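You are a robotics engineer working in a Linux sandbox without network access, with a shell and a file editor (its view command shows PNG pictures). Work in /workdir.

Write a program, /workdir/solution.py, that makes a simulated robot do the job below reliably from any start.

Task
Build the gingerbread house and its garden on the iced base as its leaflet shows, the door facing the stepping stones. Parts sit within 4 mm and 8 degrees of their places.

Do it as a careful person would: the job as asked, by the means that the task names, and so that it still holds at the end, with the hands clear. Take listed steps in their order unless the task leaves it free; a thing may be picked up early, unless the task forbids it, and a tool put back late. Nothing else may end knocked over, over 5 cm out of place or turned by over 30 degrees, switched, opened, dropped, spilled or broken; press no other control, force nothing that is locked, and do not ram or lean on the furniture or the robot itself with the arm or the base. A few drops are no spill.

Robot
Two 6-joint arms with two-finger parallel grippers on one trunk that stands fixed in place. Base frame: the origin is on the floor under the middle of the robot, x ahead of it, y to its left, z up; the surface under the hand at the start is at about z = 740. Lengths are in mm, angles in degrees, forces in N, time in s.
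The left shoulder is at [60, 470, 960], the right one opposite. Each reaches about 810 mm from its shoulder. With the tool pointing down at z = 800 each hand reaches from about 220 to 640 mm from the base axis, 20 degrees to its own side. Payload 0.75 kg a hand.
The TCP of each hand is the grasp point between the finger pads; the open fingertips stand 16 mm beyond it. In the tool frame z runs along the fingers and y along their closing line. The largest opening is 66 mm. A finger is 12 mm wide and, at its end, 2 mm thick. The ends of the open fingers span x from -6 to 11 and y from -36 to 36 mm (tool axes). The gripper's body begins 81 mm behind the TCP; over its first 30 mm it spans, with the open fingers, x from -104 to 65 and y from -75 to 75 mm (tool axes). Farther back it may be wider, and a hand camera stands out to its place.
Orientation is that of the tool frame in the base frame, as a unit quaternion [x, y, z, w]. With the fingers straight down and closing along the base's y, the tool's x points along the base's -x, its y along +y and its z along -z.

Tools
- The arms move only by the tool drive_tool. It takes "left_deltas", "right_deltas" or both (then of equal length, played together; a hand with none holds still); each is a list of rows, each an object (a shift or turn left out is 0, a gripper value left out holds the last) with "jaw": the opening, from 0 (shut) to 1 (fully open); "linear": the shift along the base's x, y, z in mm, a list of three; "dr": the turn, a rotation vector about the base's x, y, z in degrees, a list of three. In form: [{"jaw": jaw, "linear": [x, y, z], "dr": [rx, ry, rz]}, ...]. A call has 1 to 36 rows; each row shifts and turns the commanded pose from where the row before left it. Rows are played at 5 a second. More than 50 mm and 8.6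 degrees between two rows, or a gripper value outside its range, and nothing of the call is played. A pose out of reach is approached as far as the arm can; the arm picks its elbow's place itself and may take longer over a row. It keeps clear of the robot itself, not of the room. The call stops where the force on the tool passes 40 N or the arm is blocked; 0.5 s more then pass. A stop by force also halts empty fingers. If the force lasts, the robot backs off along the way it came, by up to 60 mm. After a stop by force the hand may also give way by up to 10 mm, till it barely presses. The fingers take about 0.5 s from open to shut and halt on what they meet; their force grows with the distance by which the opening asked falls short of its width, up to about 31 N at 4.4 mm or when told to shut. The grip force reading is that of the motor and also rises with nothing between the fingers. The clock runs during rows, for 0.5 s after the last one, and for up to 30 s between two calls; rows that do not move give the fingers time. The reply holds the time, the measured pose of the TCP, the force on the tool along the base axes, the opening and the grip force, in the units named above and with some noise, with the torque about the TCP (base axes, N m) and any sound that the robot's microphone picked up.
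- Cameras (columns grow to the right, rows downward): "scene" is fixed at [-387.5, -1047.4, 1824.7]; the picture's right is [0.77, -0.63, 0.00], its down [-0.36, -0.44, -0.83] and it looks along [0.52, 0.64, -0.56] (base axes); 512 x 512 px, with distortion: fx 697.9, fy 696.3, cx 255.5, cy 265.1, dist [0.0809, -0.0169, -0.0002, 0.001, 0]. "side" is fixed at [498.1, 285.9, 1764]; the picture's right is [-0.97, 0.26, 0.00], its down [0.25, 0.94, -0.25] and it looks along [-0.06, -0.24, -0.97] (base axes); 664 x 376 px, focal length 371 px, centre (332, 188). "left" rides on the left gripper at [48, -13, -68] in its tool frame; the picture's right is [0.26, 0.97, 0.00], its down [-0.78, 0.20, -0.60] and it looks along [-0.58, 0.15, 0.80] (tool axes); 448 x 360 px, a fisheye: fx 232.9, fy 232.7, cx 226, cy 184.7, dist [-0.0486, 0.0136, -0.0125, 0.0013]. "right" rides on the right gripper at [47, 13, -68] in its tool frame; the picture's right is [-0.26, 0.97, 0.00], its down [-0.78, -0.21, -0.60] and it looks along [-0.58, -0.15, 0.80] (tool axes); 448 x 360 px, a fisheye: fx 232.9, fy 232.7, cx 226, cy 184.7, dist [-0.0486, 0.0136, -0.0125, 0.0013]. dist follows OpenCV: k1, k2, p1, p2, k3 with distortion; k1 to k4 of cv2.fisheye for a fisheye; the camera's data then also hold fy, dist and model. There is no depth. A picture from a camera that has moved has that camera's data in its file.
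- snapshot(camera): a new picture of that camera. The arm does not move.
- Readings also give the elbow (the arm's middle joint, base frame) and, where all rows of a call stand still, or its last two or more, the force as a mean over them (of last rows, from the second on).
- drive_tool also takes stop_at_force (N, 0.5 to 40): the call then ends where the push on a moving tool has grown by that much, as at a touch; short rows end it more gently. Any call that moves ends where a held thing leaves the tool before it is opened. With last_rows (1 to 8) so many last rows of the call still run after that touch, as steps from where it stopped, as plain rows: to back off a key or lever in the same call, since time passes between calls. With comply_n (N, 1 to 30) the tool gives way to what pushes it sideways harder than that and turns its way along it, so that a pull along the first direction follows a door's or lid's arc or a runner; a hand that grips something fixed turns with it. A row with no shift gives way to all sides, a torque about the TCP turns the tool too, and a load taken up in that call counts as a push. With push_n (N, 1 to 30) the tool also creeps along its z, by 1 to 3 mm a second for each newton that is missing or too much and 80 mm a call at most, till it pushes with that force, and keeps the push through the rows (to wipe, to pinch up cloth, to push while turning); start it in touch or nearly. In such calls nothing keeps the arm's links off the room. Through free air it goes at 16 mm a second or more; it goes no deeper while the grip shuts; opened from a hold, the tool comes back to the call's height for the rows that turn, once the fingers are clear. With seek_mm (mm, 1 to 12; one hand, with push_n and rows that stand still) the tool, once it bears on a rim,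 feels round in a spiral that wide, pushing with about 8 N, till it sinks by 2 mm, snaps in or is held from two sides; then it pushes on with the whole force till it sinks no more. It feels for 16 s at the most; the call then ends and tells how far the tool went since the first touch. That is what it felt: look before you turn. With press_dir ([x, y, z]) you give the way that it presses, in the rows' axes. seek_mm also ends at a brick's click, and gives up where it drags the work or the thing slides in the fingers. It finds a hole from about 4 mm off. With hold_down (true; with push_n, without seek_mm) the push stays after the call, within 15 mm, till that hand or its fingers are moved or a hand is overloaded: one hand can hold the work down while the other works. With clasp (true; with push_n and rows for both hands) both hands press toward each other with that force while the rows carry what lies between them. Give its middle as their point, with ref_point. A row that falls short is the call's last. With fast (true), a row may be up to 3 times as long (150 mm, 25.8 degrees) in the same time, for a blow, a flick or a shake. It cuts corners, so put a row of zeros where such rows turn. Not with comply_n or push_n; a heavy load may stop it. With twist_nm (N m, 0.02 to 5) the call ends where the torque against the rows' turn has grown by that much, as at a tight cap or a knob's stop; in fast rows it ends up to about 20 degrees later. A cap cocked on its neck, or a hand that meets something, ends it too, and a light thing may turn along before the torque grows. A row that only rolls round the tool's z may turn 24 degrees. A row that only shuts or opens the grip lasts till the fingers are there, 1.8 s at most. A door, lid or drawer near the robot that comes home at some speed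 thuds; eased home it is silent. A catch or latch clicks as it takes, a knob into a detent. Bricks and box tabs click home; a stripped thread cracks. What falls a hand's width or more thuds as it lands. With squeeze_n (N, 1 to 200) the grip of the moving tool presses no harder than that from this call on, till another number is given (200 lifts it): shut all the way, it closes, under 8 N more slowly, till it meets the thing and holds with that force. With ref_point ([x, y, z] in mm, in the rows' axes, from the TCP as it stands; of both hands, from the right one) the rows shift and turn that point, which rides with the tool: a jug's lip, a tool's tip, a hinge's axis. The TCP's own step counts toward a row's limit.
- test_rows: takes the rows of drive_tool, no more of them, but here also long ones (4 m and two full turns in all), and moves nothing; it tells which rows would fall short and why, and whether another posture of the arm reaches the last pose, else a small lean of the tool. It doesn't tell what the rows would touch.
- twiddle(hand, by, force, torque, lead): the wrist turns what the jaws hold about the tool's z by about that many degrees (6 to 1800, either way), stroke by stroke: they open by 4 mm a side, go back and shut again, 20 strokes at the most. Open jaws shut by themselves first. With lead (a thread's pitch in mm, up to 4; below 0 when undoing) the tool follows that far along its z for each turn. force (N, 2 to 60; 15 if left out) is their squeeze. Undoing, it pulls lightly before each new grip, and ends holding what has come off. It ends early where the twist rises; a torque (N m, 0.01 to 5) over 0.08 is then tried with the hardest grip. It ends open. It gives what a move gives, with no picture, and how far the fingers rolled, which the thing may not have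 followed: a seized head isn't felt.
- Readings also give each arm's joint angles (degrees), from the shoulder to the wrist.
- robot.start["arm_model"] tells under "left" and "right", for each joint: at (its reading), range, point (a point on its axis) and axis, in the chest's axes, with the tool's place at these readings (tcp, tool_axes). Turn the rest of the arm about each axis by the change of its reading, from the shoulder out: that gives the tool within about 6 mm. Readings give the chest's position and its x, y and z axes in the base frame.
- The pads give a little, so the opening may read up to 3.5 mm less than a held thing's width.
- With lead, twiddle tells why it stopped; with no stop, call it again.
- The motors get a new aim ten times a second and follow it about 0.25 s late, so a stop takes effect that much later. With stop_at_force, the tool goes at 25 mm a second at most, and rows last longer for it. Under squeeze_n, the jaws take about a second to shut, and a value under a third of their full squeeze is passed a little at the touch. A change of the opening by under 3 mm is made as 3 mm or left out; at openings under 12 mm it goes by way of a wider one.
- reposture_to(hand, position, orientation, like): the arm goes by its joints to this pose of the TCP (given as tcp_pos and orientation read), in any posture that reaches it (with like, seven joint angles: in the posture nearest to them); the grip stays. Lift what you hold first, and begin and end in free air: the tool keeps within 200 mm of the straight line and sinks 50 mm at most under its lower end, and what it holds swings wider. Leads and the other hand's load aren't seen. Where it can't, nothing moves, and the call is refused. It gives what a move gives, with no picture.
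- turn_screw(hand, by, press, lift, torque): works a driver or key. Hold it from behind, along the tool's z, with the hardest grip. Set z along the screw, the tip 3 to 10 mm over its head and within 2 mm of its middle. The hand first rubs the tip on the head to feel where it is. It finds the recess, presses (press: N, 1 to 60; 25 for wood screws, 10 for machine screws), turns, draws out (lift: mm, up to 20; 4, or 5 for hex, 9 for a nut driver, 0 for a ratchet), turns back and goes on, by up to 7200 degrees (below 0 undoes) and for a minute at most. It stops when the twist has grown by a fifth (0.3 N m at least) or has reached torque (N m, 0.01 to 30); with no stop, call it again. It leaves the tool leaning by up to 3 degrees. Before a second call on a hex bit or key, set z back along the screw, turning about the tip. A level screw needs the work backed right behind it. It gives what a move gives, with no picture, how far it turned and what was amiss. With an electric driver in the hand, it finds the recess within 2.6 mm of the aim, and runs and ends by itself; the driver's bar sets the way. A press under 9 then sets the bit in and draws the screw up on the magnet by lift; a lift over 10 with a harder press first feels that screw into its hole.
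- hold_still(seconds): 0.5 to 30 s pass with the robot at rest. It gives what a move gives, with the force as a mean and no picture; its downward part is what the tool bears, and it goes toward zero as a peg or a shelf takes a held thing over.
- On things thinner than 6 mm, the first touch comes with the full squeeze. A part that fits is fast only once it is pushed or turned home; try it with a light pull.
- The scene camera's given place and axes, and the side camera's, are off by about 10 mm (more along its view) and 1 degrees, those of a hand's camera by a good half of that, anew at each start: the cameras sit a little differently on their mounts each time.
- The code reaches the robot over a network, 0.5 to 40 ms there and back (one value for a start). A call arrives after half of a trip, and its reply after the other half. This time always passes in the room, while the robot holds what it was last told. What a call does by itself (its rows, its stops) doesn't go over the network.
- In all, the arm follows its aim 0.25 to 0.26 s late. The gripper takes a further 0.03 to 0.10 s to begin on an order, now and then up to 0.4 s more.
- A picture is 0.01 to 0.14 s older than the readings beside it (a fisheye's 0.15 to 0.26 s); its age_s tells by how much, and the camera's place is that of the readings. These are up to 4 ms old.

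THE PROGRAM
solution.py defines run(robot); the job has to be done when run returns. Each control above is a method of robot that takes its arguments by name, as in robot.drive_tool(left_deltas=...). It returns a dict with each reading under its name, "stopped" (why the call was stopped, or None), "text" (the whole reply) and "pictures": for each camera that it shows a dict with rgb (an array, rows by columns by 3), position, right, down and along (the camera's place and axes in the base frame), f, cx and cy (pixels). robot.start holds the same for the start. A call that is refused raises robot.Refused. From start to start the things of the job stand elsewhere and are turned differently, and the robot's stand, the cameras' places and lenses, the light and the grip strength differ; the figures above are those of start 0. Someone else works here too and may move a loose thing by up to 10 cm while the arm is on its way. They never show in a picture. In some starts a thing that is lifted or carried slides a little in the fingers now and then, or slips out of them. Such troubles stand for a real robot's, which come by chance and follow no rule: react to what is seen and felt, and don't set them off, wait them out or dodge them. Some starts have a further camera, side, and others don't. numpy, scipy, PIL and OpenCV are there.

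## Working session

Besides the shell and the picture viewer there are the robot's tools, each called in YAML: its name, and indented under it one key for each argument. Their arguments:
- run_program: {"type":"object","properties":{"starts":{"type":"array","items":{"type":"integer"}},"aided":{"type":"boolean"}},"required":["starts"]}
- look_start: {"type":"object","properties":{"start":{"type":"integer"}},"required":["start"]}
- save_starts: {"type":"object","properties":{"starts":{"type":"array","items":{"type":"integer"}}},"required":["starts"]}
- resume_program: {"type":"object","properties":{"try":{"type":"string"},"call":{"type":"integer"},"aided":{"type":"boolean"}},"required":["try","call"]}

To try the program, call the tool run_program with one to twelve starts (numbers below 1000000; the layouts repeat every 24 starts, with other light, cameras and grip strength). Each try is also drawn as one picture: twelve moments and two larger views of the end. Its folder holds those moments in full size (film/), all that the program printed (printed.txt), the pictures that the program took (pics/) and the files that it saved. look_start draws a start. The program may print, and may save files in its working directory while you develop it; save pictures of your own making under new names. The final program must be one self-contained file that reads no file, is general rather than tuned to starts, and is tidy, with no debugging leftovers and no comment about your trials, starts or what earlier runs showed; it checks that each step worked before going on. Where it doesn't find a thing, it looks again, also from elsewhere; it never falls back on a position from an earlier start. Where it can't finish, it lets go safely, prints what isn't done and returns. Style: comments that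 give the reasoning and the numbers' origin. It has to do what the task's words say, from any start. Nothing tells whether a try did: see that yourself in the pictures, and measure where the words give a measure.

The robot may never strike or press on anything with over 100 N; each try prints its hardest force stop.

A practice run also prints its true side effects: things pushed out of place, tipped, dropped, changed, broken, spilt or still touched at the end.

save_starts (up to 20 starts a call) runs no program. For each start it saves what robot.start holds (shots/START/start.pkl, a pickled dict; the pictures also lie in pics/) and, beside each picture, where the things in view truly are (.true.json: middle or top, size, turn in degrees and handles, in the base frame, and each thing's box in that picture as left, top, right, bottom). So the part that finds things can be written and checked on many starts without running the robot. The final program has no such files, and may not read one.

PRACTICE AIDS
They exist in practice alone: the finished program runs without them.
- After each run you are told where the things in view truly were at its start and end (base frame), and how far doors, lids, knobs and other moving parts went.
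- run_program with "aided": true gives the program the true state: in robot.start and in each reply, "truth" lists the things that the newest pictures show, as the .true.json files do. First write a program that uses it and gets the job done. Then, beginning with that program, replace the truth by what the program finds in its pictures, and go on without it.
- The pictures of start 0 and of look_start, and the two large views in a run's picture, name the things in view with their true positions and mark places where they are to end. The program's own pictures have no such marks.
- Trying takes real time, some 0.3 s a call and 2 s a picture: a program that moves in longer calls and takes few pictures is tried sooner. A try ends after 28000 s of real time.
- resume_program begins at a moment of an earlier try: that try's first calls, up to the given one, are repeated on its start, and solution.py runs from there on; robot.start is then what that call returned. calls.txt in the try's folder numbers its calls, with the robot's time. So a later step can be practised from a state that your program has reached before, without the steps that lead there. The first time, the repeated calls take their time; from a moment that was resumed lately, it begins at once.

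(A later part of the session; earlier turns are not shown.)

View /workdir/shots/16/pics/000_side.png

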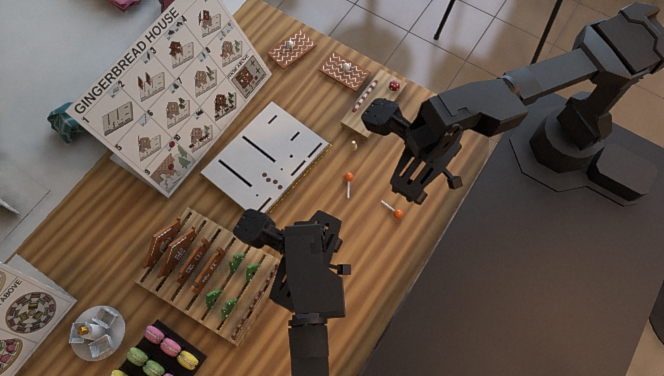

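```bash
cd /workdir; ls; wc -l src/*; cat build.py; cat tmp/s1.py; cat tmp/dbg.py; cat tmp/e16.py
```

```text
build.py
pics
runs
shots
solution.py
src
src_v2
start0
tmp
   124 src/a_maths.py
    72 src/b_kin.py
   204 src/c_shapes.py
   146 src/d_edges.py
   313 src/e_vision.py
   157 src/f_arm.py
   190 src/g_bench.py
    58 src/h_calibrate.py
   238 src/i_survey.py
    84 src/j_grasps.py
   341 src/k_plan.py
   228 src/l_handle.py
   212 src/m_build.py
  2367 total
import glob,sys
parts=sorted(glob.glob('/workdir/src/*.py'))
src=''.join(open(p).read() for p in parts)
open('/workdir/tmp/lib.py','w').write(src)
if len(sys.argv)>1:
    extra=''.join(open(f).read() for f in sys.argv[1:] if f!='final')
    open('/workdir/solution.py','w').write(src+extra)
def setup(robot):
    k=layout(robot); LIMIT[0]=1400
    SKIP[:]=GARDEN if k in (17,5) else HOUSE
    if k in (14,3): SKIP.extend(['footed tree','pointed tree'])
    if k in (13,20): SKIP.extend(['stem','cap','lollipop'])


# ---- development only ----
import pickle, time, traceback, os
np.set_printoptions(precision=2,suppress=True,linewidth=170)
NOTE=open('note.txt','w'); T0=time.time(); VIEWS=[]; MOVES=[]; NOW={'t':0,'calls':0,'wait':0}
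def say(*a): print('[%4.0f %4.0f %3d]'%(time.time()-T0,NOW['t'],len(VIEWS)),*a,file=NOTE,flush=True)
class Spy:
    def __init__(s,r): s.r=r; s.start=r.start; s.Refused=r.Refused
    def __getattr__(s,n):
        def f(**kw):
            t=time.time(); r=getattr(s.r,n)(**kw); NOW['wait']+=time.time()-t; NOW['calls']+=1; NOW['t']=r.get('t',NOW['t']); NOW['last']=r
            if r.get('stopped'): say('STOP',r['stopped'])
            return r
        return f
def wrap_method(cls,name):
    def deco(g):
        f=getattr(cls,name); setattr(cls,name,lambda s,*a,**k:g(f,s,*a,**k))
    return deco
@wrap_method(Bench,'snap')
def _(f,s,arm):
    v=f(s,arm); v.index=len(VIEWS); r=NOW['last']; p=r['pictures'][arm.name]
    VIEWS.append(dict(pic={**p,'rgb':cv2.imencode('.png',p['rgb'])[1]},pose=v.pose,hands=v.hands,balance=v.balance,arm=arm.name,reading=arm.reading,zero=arm.zero,mount=arm.mount,truth=r.get('truth'),
        things=[(t.kind,t.pose.copy(),t.seat is not None,any(a.load is t for a in s.arms)) for t in s.things],call=NOW['calls'],t=NOW['t']))
    return v
@wrap_method(Arm,'follow')
def _(f,s,path,*a,**k):
    q0=s.q; f(s,path,*a,**k); MOVES.append((s.name,q0,path[-1],s.q,s.trim.copy(),np.diff(np.vstack([q0,path]),axis=0)[-1],len(path)))
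def finish():
    pickle.dump(dict(views=VIEWS,moves=MOVES),open('log.pkl','wb')); say('end; waited %.0f cpu %.0f calls %d'%(NOW['wait'],time.process_time(),NOW['calls']))
def trace(cls,name,show=lambda s,a,r:''):
    @wrap_method(cls,name)
    def _(f,s,*a,**k):
        try: r=f(s,*a,**k)
        except Trouble as e:
            if not hasattr(e,'told'): e.told=1; say(name,'TROUBLE',e,[(x.name,x.lineno) for x in traceback.extract_tb(e.__traceback__) if x.name not in('_','<lambda>')])
            raise
        t=show(s,a,r)
        if t is not None: say(name,t)
        return r
def tinfo(t): return '%s %s'%(t.kind,t.centre.round())
trace(Handler,'pick',lambda s,a,r:'%s %s %s tilt %.0f gap %.1f slack %.0f'%(r,tinfo(a[0]),a[1].name,angle_between(a[1].pose[:3,2],-Z),a[1].gap,a[1].slack(a[1].pose)))
trace(Handler,'hand_over',lambda s,a,r:'%s'%s.other(a[0]).pose[:3,3].round()); trace(Handler,'put_down',lambda s,a,r:a[1][:3,3].round()); trace(Handler,'drag',lambda s,a,r:'%s %s'%(tinfo(a[0]),a[1]))
trace(Builder,'find_holder',lambda s,a,r:'%s %.0f'%(tinfo(a[0]),yaw_of(a[0].pose)))
LASTFIT=[]
@wrap_method(Fit,'__init__')
def _(f,s,*a,**k): f(s,*a,**k); LASTFIT.append(s); del LASTFIT[:-12]
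def finfo(f): return 'm%.2f n%d %s'%(f.match,f.count,f.step.round(1))
@wrap_method(Handler,'gauge')
def _(f,s,arm,views):
    LASTFIT.clear(); r=f(s,arm,views); b=max(LASTFIT,key=lambda x:x.match-.03*LASTFIT.index(x))
    say('  gauge v%d'%len(views),'try%d'%LASTFIT.index(b),finfo(b),('AT %s'%difference(np.eye(4),inverse(s.base.pose@LOW[0])@arm.load.pose).round(1)) if LOW else ''); return r
trace(Handler,'sight_base',lambda s,a,r:None if min(f.match for f in LASTFIT[-1-len(a[0]):])>.7 and max(norm(f.step[:3]) for f in LASTFIT[-1-len(a[0]):])<2 else ' | '.join('m%.2f n%d %s'%(f.match,f.count,f.step[:3].round(1)) for f in LASTFIT[-1-len(a[0]):]))
trace(Builder,'inspect',lambda s,a,r:tinfo(a[0])+finfo(LASTFIT[-1]))
trace(Builder,'verify',lambda s,a,r:'SEATED '+tinfo(a[0])+finfo(LASTFIT[-1]))
trace(Builder,'follow',lambda s,a,r:tinfo(a[0])+finfo(LASTFIT[-1]))
trace(Builder,'take_stock',lambda s,a,r:'missing %s'%s.missing)
trace(Builder,'prepare',lambda s,a,r:'missing %s %s'%(s.missing,[tinfo(t) for t in s.things if t.kind not in PLATES]))
trace(Builder,'step',lambda s,a,r:None)
@wrap_method(Handler,'close_on')
def _(f,s,arm,thing,grasp,width):
    say('  pregrasp',finfo(LASTFIT[-1]))
    try: f(s,arm,thing,grasp,width)
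    finally: say('  closed %.1f/%.0f force %.1f'%(arm.gap,width,NOW['last'][arm.name+'_grip_force']),difference(np.eye(4),inverse(thing.pose@grasp)@arm.pose).round(1))
LOW=[]
@wrap_method(Handler,'lower')
def _(f,s,arm,seat,*a):
    LOW.append(seat); say('lower',arm.load.kind,arm.name,'tilt %.0f slack %.0f'%(angle_between(arm.pose[:3,2],-Z),arm.slack(arm.pose))); B[:]=[s]
    try: return f(s,arm,seat,*a)
    finally: LOW.clear()
B=[]
@wrap_method(Arm,'glide')
def _(f,s,goal,*a,**k):
    f(s,goal,*a,**k)
    if LOW:
        P=inverse(B[0].base.pose@LOW[0]); say('    aim',(P@goal@s.hold)[:3,3].round(1),'err',difference(P@goal@s.hold,P@s.load.pose).round(1))
@wrap_method(Surveyor,'confirm')
def _(f,s,fit):
    r=f(s,fit); say('confirm',fit.thing.kind,fit.thing.centre.round(),round(fit.match,2),r and round(r.match,2)); return r
SKIP=[]; LIMIT=[1e9]
@wrap_method(Builder,'todo')
def _(f,s): return [p for p in f(s) if p[0] not in SKIP]
@wrap_method(Builder,'step')
def _(f,s):
    if NOW['t']>LIMIT[0]: raise KeyError('time')
    pickle.dump(dict(views=VIEWS,moves=MOVES),open('log.pkl','wb'))
    return f(s)
def layout(robot):
    b=[t for t in robot.start['truth'] if 'base' in t['name']][0]['centre']
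    return min(BASES,key=lambda k:norm(np.array(BASES[k])-b[:2]))
HOUSE=['wall','window gable','door gable','roof','candy stick']; GARDEN=[k for k in RESTS if k not in HOUSE]
def run(robot):
    setup(robot); b=Builder(Spy(robot))
    try: b.work(); say('TODO',[k for k,_ in b.todo()])
    except Exception: say(traceback.format_exc()); b.snap(b.arms[0])
    finish()
BASES={0: (505, 56), 1: (556, 67), 2: (472, 41), 3: (449, 77), 4: (506, 42), 5: (544, 73), 6: (509, 30), 7: (552, -20), 8: (552, -70), 9: (447, -7), 10: (509, -70), 11: (556, -12), 12: (566, 28), 13: (527, -49), 14: (538, 37), 15: (531, -86), 16: (632, -109), 17: (537, 42), 18: (535, -165), 19: (536, -48), 20: (538, -41), 21: (538, 41), 22: (539, 89), 23: (563, -21)}
```

```bash
cd /workdir; cat src/a_maths.py src/b_kin.py src/c_shapes.py
```

```text
"""Build the gingerbread house and its garden on the iced base, in the leaflet's order.

Units are mm, degrees and N. A pose is a 4x4 matrix; most helpers take whole stacks of them.
"""
import contextlib
import heapq
import itertools

import cv2
import numpy as np
from scipy.optimize import least_squares
from scipy.spatial.transform import Rotation

TABLE = 740.0   # height of the table top, from the task
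X, Y, Z = np.eye(3)


class Trouble(Exception):
    """A step did not work out; the caller looks again and tries anew."""


# ---------------------------------------------------------------------------------------------
# Poses
# ---------------------------------------------------------------------------------------------

def shift(x=0.0, y=0.0, z=0.0):
    x, y, z = np.broadcast_arrays(x, y, z)
    pose = np.tile(np.eye(4), x.shape + (1, 1))
    pose[..., :3, 3] = np.stack([x, y, z], -1)
    return pose


def turn(axis, angle):
    """Rotation about axis 0, 1 or 2 (x, y or z)."""
    angle = np.radians(angle)
    pose = np.tile(np.eye(4), np.shape(angle) + (1, 1))
    i, j = (axis + 1) % 3, (axis + 2) % 3
    pose[..., i, i] = pose[..., j, j] = np.cos(angle)
    pose[..., j, i] = np.sin(angle)
    pose[..., i, j] = -np.sin(angle)
    return pose


def flat(x, y, yaw, z=TABLE):
    return shift(x, y, z) @ turn(2, yaw)


def inverse(pose):
    out = np.array(pose)
    out[..., :3, :3] = np.swapaxes(pose[..., :3, :3], -1, -2)
    out[..., :3, 3] = -np.einsum('...ij,...j->...i', out[..., :3, :3], pose[..., :3, 3])
    return out


def apply(pose, points):
    """Points (n, 3) carried by one pose or by each pose of a stack; a single point works too."""
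    points = np.asarray(points, float)
    if points.ndim == 1:
        return pose[..., :3, :3] @ points + pose[..., :3, 3]
    return points @ np.swapaxes(pose[..., :3, :3], -1, -2) + pose[..., None, :3, 3]


def nudge(step):
    """The pose for a shift step[:3] and a rotation vector step[3:]."""
    pose = shift(*step[:3])
    pose[:3, :3] = cv2.Rodrigues(np.radians(np.array(step[3:], float)))[0]
    return pose


def difference(a, b):
    """Shift and rotation vector, in the outer frame's axes, that lead from pose a to pose b."""
    rotation = Rotation.from_matrix(b[:3, :3] @ a[:3, :3].T).as_rotvec(degrees=True)
    return np.r_[b[:3, 3] - a[:3, 3], rotation]


def moved(pose, step):
    """The pose shifted by step[:3] and turned about its own origin by step[3:] (outer axes)."""
    out = np.array(pose)
    out[..., :3, 3] += step[:3]
    if len(step) > 3:
        out[..., :3, :3] = nudge(step)[:3, :3] @ pose[..., :3, :3]
    return out


def raised(pose, height):
    return moved(pose, height * Z)


def norm(v):
    return np.linalg.norm(v, axis=-1)


def unit(v):
    return v / np.maximum(norm(v), 1e-9)[..., None]


def angle_between(a, b):
    return np.degrees(np.arccos(np.clip((unit(a) * unit(b)).sum(-1), -1, 1)))


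def heading(v):
    return np.degrees(np.arctan2(v[..., 1], v[..., 0]))


def yaw_of(pose):
    return heading(pose[..., :3, 0])


def wrap(angle):
    return (angle + 180.0) % 360.0 - 180.0


def grid(*axes):
    """All combinations of the axes' values, as one flat array per axis."""
    return [a.ravel() for a in np.meshgrid(*axes, indexing='ij')]


def span(low, high, step):
    return np.arange(low, high + step / 2, step)


def aim(bearing, tilt=0.0, roll=0.0):
    """Tool orientation: fingers `tilt` off straight down, pointing out along `bearing`."""
    return turn(2, bearing) @ turn(1, 180.0 - np.asarray(tilt)) @ turn(2, roll)


# ---------------------------------------------------------------------------------------------
# Kinematics (link lengths and joint ranges as robot.start["arm_model"] gives them)
# ---------------------------------------------------------------------------------------------

UPPER_ARM = np.array([59.55, 0.0, 300.0])
FOREARM, HAND = 300.0, 199.74
# The ranges less what a reading can be off the true angle. The wrist stays bent by 7 degrees or
# more: straight, it is singular and the two rolls would whirl.
JOINT_LOW = np.array([-100.0, -75.0, 14.0, -150.0, 7.0, -168.0])
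JOINT_HIGH = np.array([170.0, 69.4, 170.0, 150.0, 120.0, 168.0])


class Chain:
    """One arm's joints: waist, shoulder, elbow, forearm roll, wrist bend, tool roll."""

    def __init__(self, name):
        self.sign = 1.0 if name == 'right' else -1.0
        self.shoulder = np.array([60.0, -470.0 * self.sign, 960.0])

    def links(self, q):
        """The frame after each joint, and last the tool's."""
        q = np.moveaxis(np.asarray(q, float), -1, 0)
        frames = [shift(*self.shoulder) @ turn(2, self.sign * q[0])]
        for step in (turn(1, q[1]), shift(*UPPER_ARM) @ turn(1, q[2]),
                     shift(z=FOREARM) @ turn(2, self.sign * q[3]), turn(1, q[4]),
                     turn(2, self.sign * q[5]), shift(z=HAND)):
            frames.append(frames[-1] @ step)
        return frames

    def forward(self, q):
        return self.links(q)[-1]

    def jacobian(self, q, point=None):
        """Shift (mm) of a point on the tool and turn (degrees), per degree of each joint."""
        frames = self.links(q)
        point = frames[-1][:3, 3] if point is None else point
        axes = np.array([f[:3, k] * (self.sign if k == 2 else 1.0)
                         for f, k in zip(frames, (2, 1, 1, 2, 1, 2))])
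        levers = point - np.array([f[:3, 3] for f in frames[:6]])
        return np.vstack([np.radians(np.cross(axes, levers)).T, axes.T])

    def solve(self, pose):
        """Joint angles (elbow up) for tool poses; beyond reach the elbow comes out straight."""
        wrist = pose[..., :3, 3] - HAND * pose[..., :3, 2] - self.shoulder
        upper, far = norm(UPPER_ARM), norm(wrist)
        crank = np.degrees(np.arctan2(UPPER_ARM[0], UPPER_ARM[2]))

        def corner(a, b, opposite):
            cosine = (a * a + b * b - opposite * opposite) / (2 * a * b)
            return np.degrees(np.arccos(np.clip(cosine, -1, 1)))

        waist = heading(wrist)
        shoulder = angle_between(wrist, Z) - corner(upper, far, FOREARM) - crank
        elbow = 180.0 - corner(upper, FOREARM, far) + crank
        rest = inverse(turn(2, waist) @ turn(1, shoulder + elbow)) @ pose
        return np.stack([self.sign * waist, shoulder, elbow, self.sign * heading(rest[..., :3, 2]),
                         angle_between(rest[..., :3, 2], Z),
                         self.sign * np.degrees(np.arctan2(rest[..., 2, 1], -rest[..., 2, 0]))], -1)

    def lifted(self, pose, height):
        """A pose that much higher, and drawn in toward the shoulder as far as reach demands."""
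        inward = unit((self.shoulder - pose[:3, 3]) * [1, 1, 0])
        tries = np.array([moved(pose, height * Z + d * inward) for d in (0, 15, 30, 60, 100)])
        q = self.solve(tries[np.argmax(self.slack(tries) > 0)])
        return self.forward(np.clip(q, JOINT_LOW, JOINT_HIGH))

    def slack(self, pose):
        """Degrees left to the nearest joint limit; below 0 the pose is out of reach."""
        q = self.solve(pose)
        return np.minimum(q - JOINT_LOW - [0, 0, 6, 0, 0, 0], JOINT_HIGH - q).min(-1)


# ---------------------------------------------------------------------------------------------
# The kit's shapes, measured on close-up pictures of its parts
# ---------------------------------------------------------------------------------------------

class Solid:
    """An outline in x and z, either `thick` along y or else spun about z; its origin is `at`."""
    CELL, RIM = 0.5, 60.0   # the distance map's cell size and how far it extends past the outline

    def __init__(self, half, thick=None, at=(0, 0, 0)):
        half = np.array(half, float)
        self.half, self.thick, self.at = half, thick, np.array(at, float)
        self.outline = np.vstack([half, [p * [-1, 1] for p in half[::-1] if p[0] > 0]])
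        self.low, high = self.outline.min(0) - self.RIM, self.outline.max(0) + self.RIM
        inside = np.zeros(np.ceil((high - self.low) / self.CELL).astype(int)[::-1], np.uint8)
        corners = np.round((self.outline - self.low) / self.CELL * 16).astype(np.int32)
        cv2.fillPoly(inside, [corners], 1, shift=4)
        outward, inward = (cv2.distanceTransform(m, cv2.DIST_L2, 5) for m in (1 - inside, inside))
        self.map = (outward - np.maximum(inward - 1, 0)) * self.CELL
        width, bottom, top = half[:, 0].max(), half[:, 1].min(), half[:, 1].max()
        self.centre = self.at + (bottom + top) / 2 * Z
        self.size = np.array([width, thick / 2 if thick else width, (top - bottom) / 2])

    def planar(self, x, z):
        """Distance from the outline, negative inside; never more than about RIM."""
        rows, columns = self.map.shape
        i = np.clip((z - self.low[1]) / self.CELL + 0.5, 0, rows - 1).astype(np.intp)
        j = np.clip((x - self.low[0]) / self.CELL + 0.5, 0, columns - 1).astype(np.intp)
        return self.map[i, j]

    def distance(self, p):
        p = p - self.at
        if self.thick is None:
            return self.planar(np.hypot(p[..., 0], p[..., 1]), p[..., 2])
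        a, b = self.planar(p[..., 0], p[..., 2]), np.abs(p[..., 1]) - self.thick / 2
        return np.hypot(np.maximum(a, 0), np.maximum(b, 0)) + np.minimum(np.maximum(a, b), 0)


def box(x, y, z, at=(0, 0, 0)):
    return Solid([(x / 2, 0), (x / 2, z)], y, at)


# Each kind is a list of solids in one frame: z up, the origin in the middle of its underside
# (a lollipop's in its ball, the candy stick's halfway along).
BALL, BALL_RADIUS = 51.5, 11.5   # a lollipop's ball: height of its middle over the stick's end
KNOB = -6 * X
SOLIDS = {
    'wall': [Solid([(54, 0), (54, 60), (45.6, 60), (44.1, 57), (44.1, 32), (35.9, 32), (35.9, 57),
                    (34.4, 60)], 7)],
    'window gable': [Solid([(36.4, 0), (37.9, 3), (37.9, 23.3), (46.1, 23.3), (46.1, 3), (47.6, 0),
                            (55.5, 0), (55.5, 20), (59.5, 34), (66.7, 42), (62.8, 45.8),
                            (56, 42.6), (0, 90)], 7)],
    'footed tree': [Solid([(15, 0), (15, 9), (26, 9), (15.5, 31), (20.3, 31), (11, 49.5),
                           (15, 49.5), (8.5, 66), (3.6, 53), (3.6, 38)], 6)],
    'pointed tree': [Solid([(3.6, 29.5), (3.6, 3), (5.1, 0), (26, 0), (15.5, 22), (20.3, 22),
                            (11, 40.5), (15, 40.5), (0, 74)], 6)],
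    'fence': [Solid([(25, 0), (25, 32), (19.35, 38), (13.7, 32), (13.7, 21), (5.65, 21),
                     (5.65, 32), (0, 38)], 6)],
    # A roof's plate, the pad under it that fits between the gables, and the meringue on top.
    'roof': [box(73, 120, 6.7, 1.8 * Z), box(50, 69, 1.8),
             Solid([(9.4, 8), (9.6, 20), (6.6, 25.3), (0, 31)], at=KNOB)],
    'candy stick': [Solid([(4.5, -55), (4.5, 55)])],
    'lollipop': [Solid([(1.2, -BALL), (2.3, 1.5 - BALL)] + [
        (BALL_RADIUS * np.sin(a), -BALL_RADIUS * np.cos(a)) for a in np.linspace(0.2, np.pi, 16)])],
    'stem': [Solid([(2.6, 0), (4, 2), (4, 14), (9, 14), (9.3, 19), (6.5, 36), (4, 36), (4, 42),
                    (2.4, 44)])],
    'cap': [Solid([(14.5, 0), (13.6, 5), (9, 13)])],
    'base': [box(268, 200, 2), box(256, 188, 18)],
    'rack': [box(277, 198, 16)],
    'block': [box(80, 190, 20)],
    'leaflet': [Solid([(125, 0), (0, 270)], 420)],   # an A3 card that leans back on its stand
}
SOLIDS['door gable'] = [Solid([(0, 39), (6.3, 37.3), (10.8, 32.8), (12.5, 26.5), (12.5, 0)]
                              + [tuple(p) for p in SOLIDS['window gable'][0].half], 7)]
PLATES = ('wall', 'window gable', 'door gable', 'footed tree', 'pointed tree', 'fence')
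HOLDERS = ('base', 'rack', 'block')

# The base: x toward the trees, -y toward the fences. Its slots (x, y, size in x and y) and holes
# (x, y, radius) leave a part some 0.6 mm of play to each side.
BASE_TOP, SLOT_DEPTH, HOLE_DEPTH = 18.0, 9.0, 14.0
SLOTS = [(-77, 28, 8.2, 109.3), (7, 28, 8.2, 109.3), (90, 57, 31.3, 7.2), (90, -18, 31.3, 7.2),
         (-95, -81, 51.3, 7.2), (30, -81, 51.3, 7.2), (92, -81, 51.3, 7.2)]
HOLES = [(-85, -52, 2.8), (2, -52, 2.8), (43, -47, 4.4)]
STONES = [(-35, -30, 6.1), (-39, -46, 6.1), (-32, -62, 6.1), (-35, -80, 6.1)]
SUNK, PLANTED = BASE_TOP - SLOT_DEPTH, BASE_TOP - HOLE_DEPTH
PITCH = 40.2   # of the gables' slopes
# A roof lies on the slopes with its eave in the gables' hooks, scallops hanging down.
ROOF_SEAT = shift(56, 0, BASE_TOP + 42.6) @ turn(1, PITCH) @ shift(-35.7, 0, -1.8)

# The leaflet, picture by picture: what goes where on the base. The order within a picture is free.
LEAFLET = [
    [('wall', flat(x, 28, 90, SUNK)) for x in (-77, 7)],
    [('window gable', flat(-35, 68, 0, BASE_TOP)), ('door gable', flat(-35, -12, 0, BASE_TOP))],
    [('roof', flat(-35, 28, yaw, 0) @ ROOF_SEAT) for yaw in (0, 180)],
    [('candy stick', shift(-35, 28, BASE_TOP + 96.5) @ turn(0, 90))],
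    [('footed tree', flat(90, y, 0, SUNK)) for y in (57, -18)],
    [('pointed tree', flat(90, y, 90, BASE_TOP)) for y in (57, -18)],
    [('stem', shift(43, -47, PLANTED))]
    + [('lollipop', shift(x, -52, PLANTED + BALL)) for x in (-85, 2)],
    [('cap', shift(43, -47, PLANTED + 36))],
    [('fence', flat(x, -81, 0, SUNK)) for x in (-95, 30, 92)],
]
PARTS = sum(LEAFLET, [])

# The ways in which a loose part lies on a level top, as its pose over that top; steadiest first.
RESTS = {kind: [shift(z=SOLIDS[kind][0].thick / 2) @ turn(0, 90)] for kind in PLATES}
RESTS.update({'roof': [shift()], 'candy stick': [shift(z=4.5) @ turn(0, 90)],
              'lollipop': [shift(z=BALL_RADIUS) @ turn(0, 79.4)],
              'stem': [shift(z=9.2) @ turn(0, 99.4) @ shift(z=-19), shift()],
              'cap': [shift(), shift(z=13) @ turn(0, 180)]})


class Thing:
    """Something on the table or in a hand."""

    def __init__(self, kind, pose):
        self.kind, self.pose = kind, pose
        self.seat = None   # once built in: its pose on the base
        self.lost = False   # it is not at its pose any more
        solids = SOLIDS[kind]
        low = np.min([solid.centre - solid.size for solid in solids], axis=0)
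        high = np.max([solid.centre + solid.size for solid in solids], axis=0)
        self.middle, self.size = (low + high) / 2, (high - low) / 2

    @property
    def centre(self):
        return apply(self.pose, self.middle)

    def distance(self, points, within=55.0):
        """From the surface, negative inside; past `within` the bounding box stands in for it."""
        local = (points - self.pose[:3, 3]) @ self.pose[:3, :3]
        out = norm(np.maximum(np.abs(local - self.middle) - self.size, 0))
        near = out < within
        out[near] = np.min([solid.distance(local[near]) for solid in SOLIDS[self.kind]], axis=0)
        return out


# ---------------------------------------------------------------------------------------------
# The hand as a cloud of balls (x, y, z, radius in the tool frame)
# ---------------------------------------------------------------------------------------------

TIP_X, TIP_Z, TIP_HALF = 3.3, 15.5, 5.4   # middle and half width of a fingertip's edge


def finger_balls():
    """A finger is a wedge that widens by 0.3 and thickens by 0.36 mm for each mm from its tip."""
    balls = []
    for depth in (1, 3, 6, 10, 14, 19, 25, 32, 40, 50, 60, 72, 85):
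        grown = min(depth, 68)
        radius, half = 1 + 0.14 * grown, TIP_HALF + 0.3 * grown
        for x in np.linspace(radius - half, half - radius, 4):
            balls.append((TIP_X - 0.03 * grown + x, 0.08 * grown + radius, TIP_Z - depth, radius))
    return np.array(balls)


FINGER = finger_balls()
BODY = np.array([(0, y, -97, 21) for y in span(-57, 57, 19)]                     # rail
                + [(0, 0, z, 34) for z in (-125, -160, -195)]                    # motor, wrist
                + [(-45, 0, -122, 20), (-80, -6, -116, 26), (-80, 6, -116, 26)]  # housing
                + [(50, y, -73, 14) for y in (-13, 13)] + [(35, 0, -95, 16)])    # camera


HAND_BALLS = np.vstack([FINGER, FINGER * [1, -1, 1, 1], BODY])
OPEN = 66.0   # the largest opening


def hand_balls(gap):
    """The balls at one opening, or at each of many."""
    sides = np.repeat([0.5, -0.5, 0], [len(FINGER), len(FINGER), len(BODY)])
    return HAND_BALLS + np.multiply.outer(gap, np.outer(sides, [0, 1, 0, 0]))


def carried(pose, balls):
    points = apply(pose, balls[..., :3])
    return np.concatenate([points, np.broadcast_to(balls[..., 3:], points.shape[:-1] + (1,))], -1)


def part_balls(solid):
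    """Balls along a solid's rim, or along its axis if it is round."""
    if solid.thick is None:
        heights = np.linspace(solid.half[0, 1], solid.half[-1, 1], 14)[1:-1]
        return np.c_[0 * heights, 0 * heights, heights, np.interp(heights, *solid.half.T[::-1])]
    points, normals = along(np.vstack([solid.outline, solid.outline[:1]]), 14)
    radius = min(solid.size)
    if solid.size[2] == radius:   # a slab that lies flat
        x, y = grid(*(np.linspace(radius - s, s - radius, 6) for s in solid.size[:2]))
        return np.c_[x, y, 0 * x + radius, 0 * x + radius]
    return np.insert(points - radius * normals, [1, 2], [0, radius], axis=1)


def along(corners, step):
    """Points along an open, anticlockwise 2D polyline, each with its outward normal."""
    points, normals = [], []
    for a, b in zip(corners[:-1], corners[1:]):
        count = max(1, round(norm(b - a) / step))
        points += [a + (b - a) * (k + 0.5) / count for k in range(count)]
        normals += [unit(b - a)[::-1] * [1, -1]] * count
    return np.array(points), np.array(normals)


FOREARM_BALLS = np.array([(0, 0, z, 38.0) for z in span(0, 300, 37.5)])
PART_BALLS = {kind: np.vstack([part_balls(solid) + [*solid.at, 0] for solid in solids])
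              for kind, solids in SOLIDS.items()}
```

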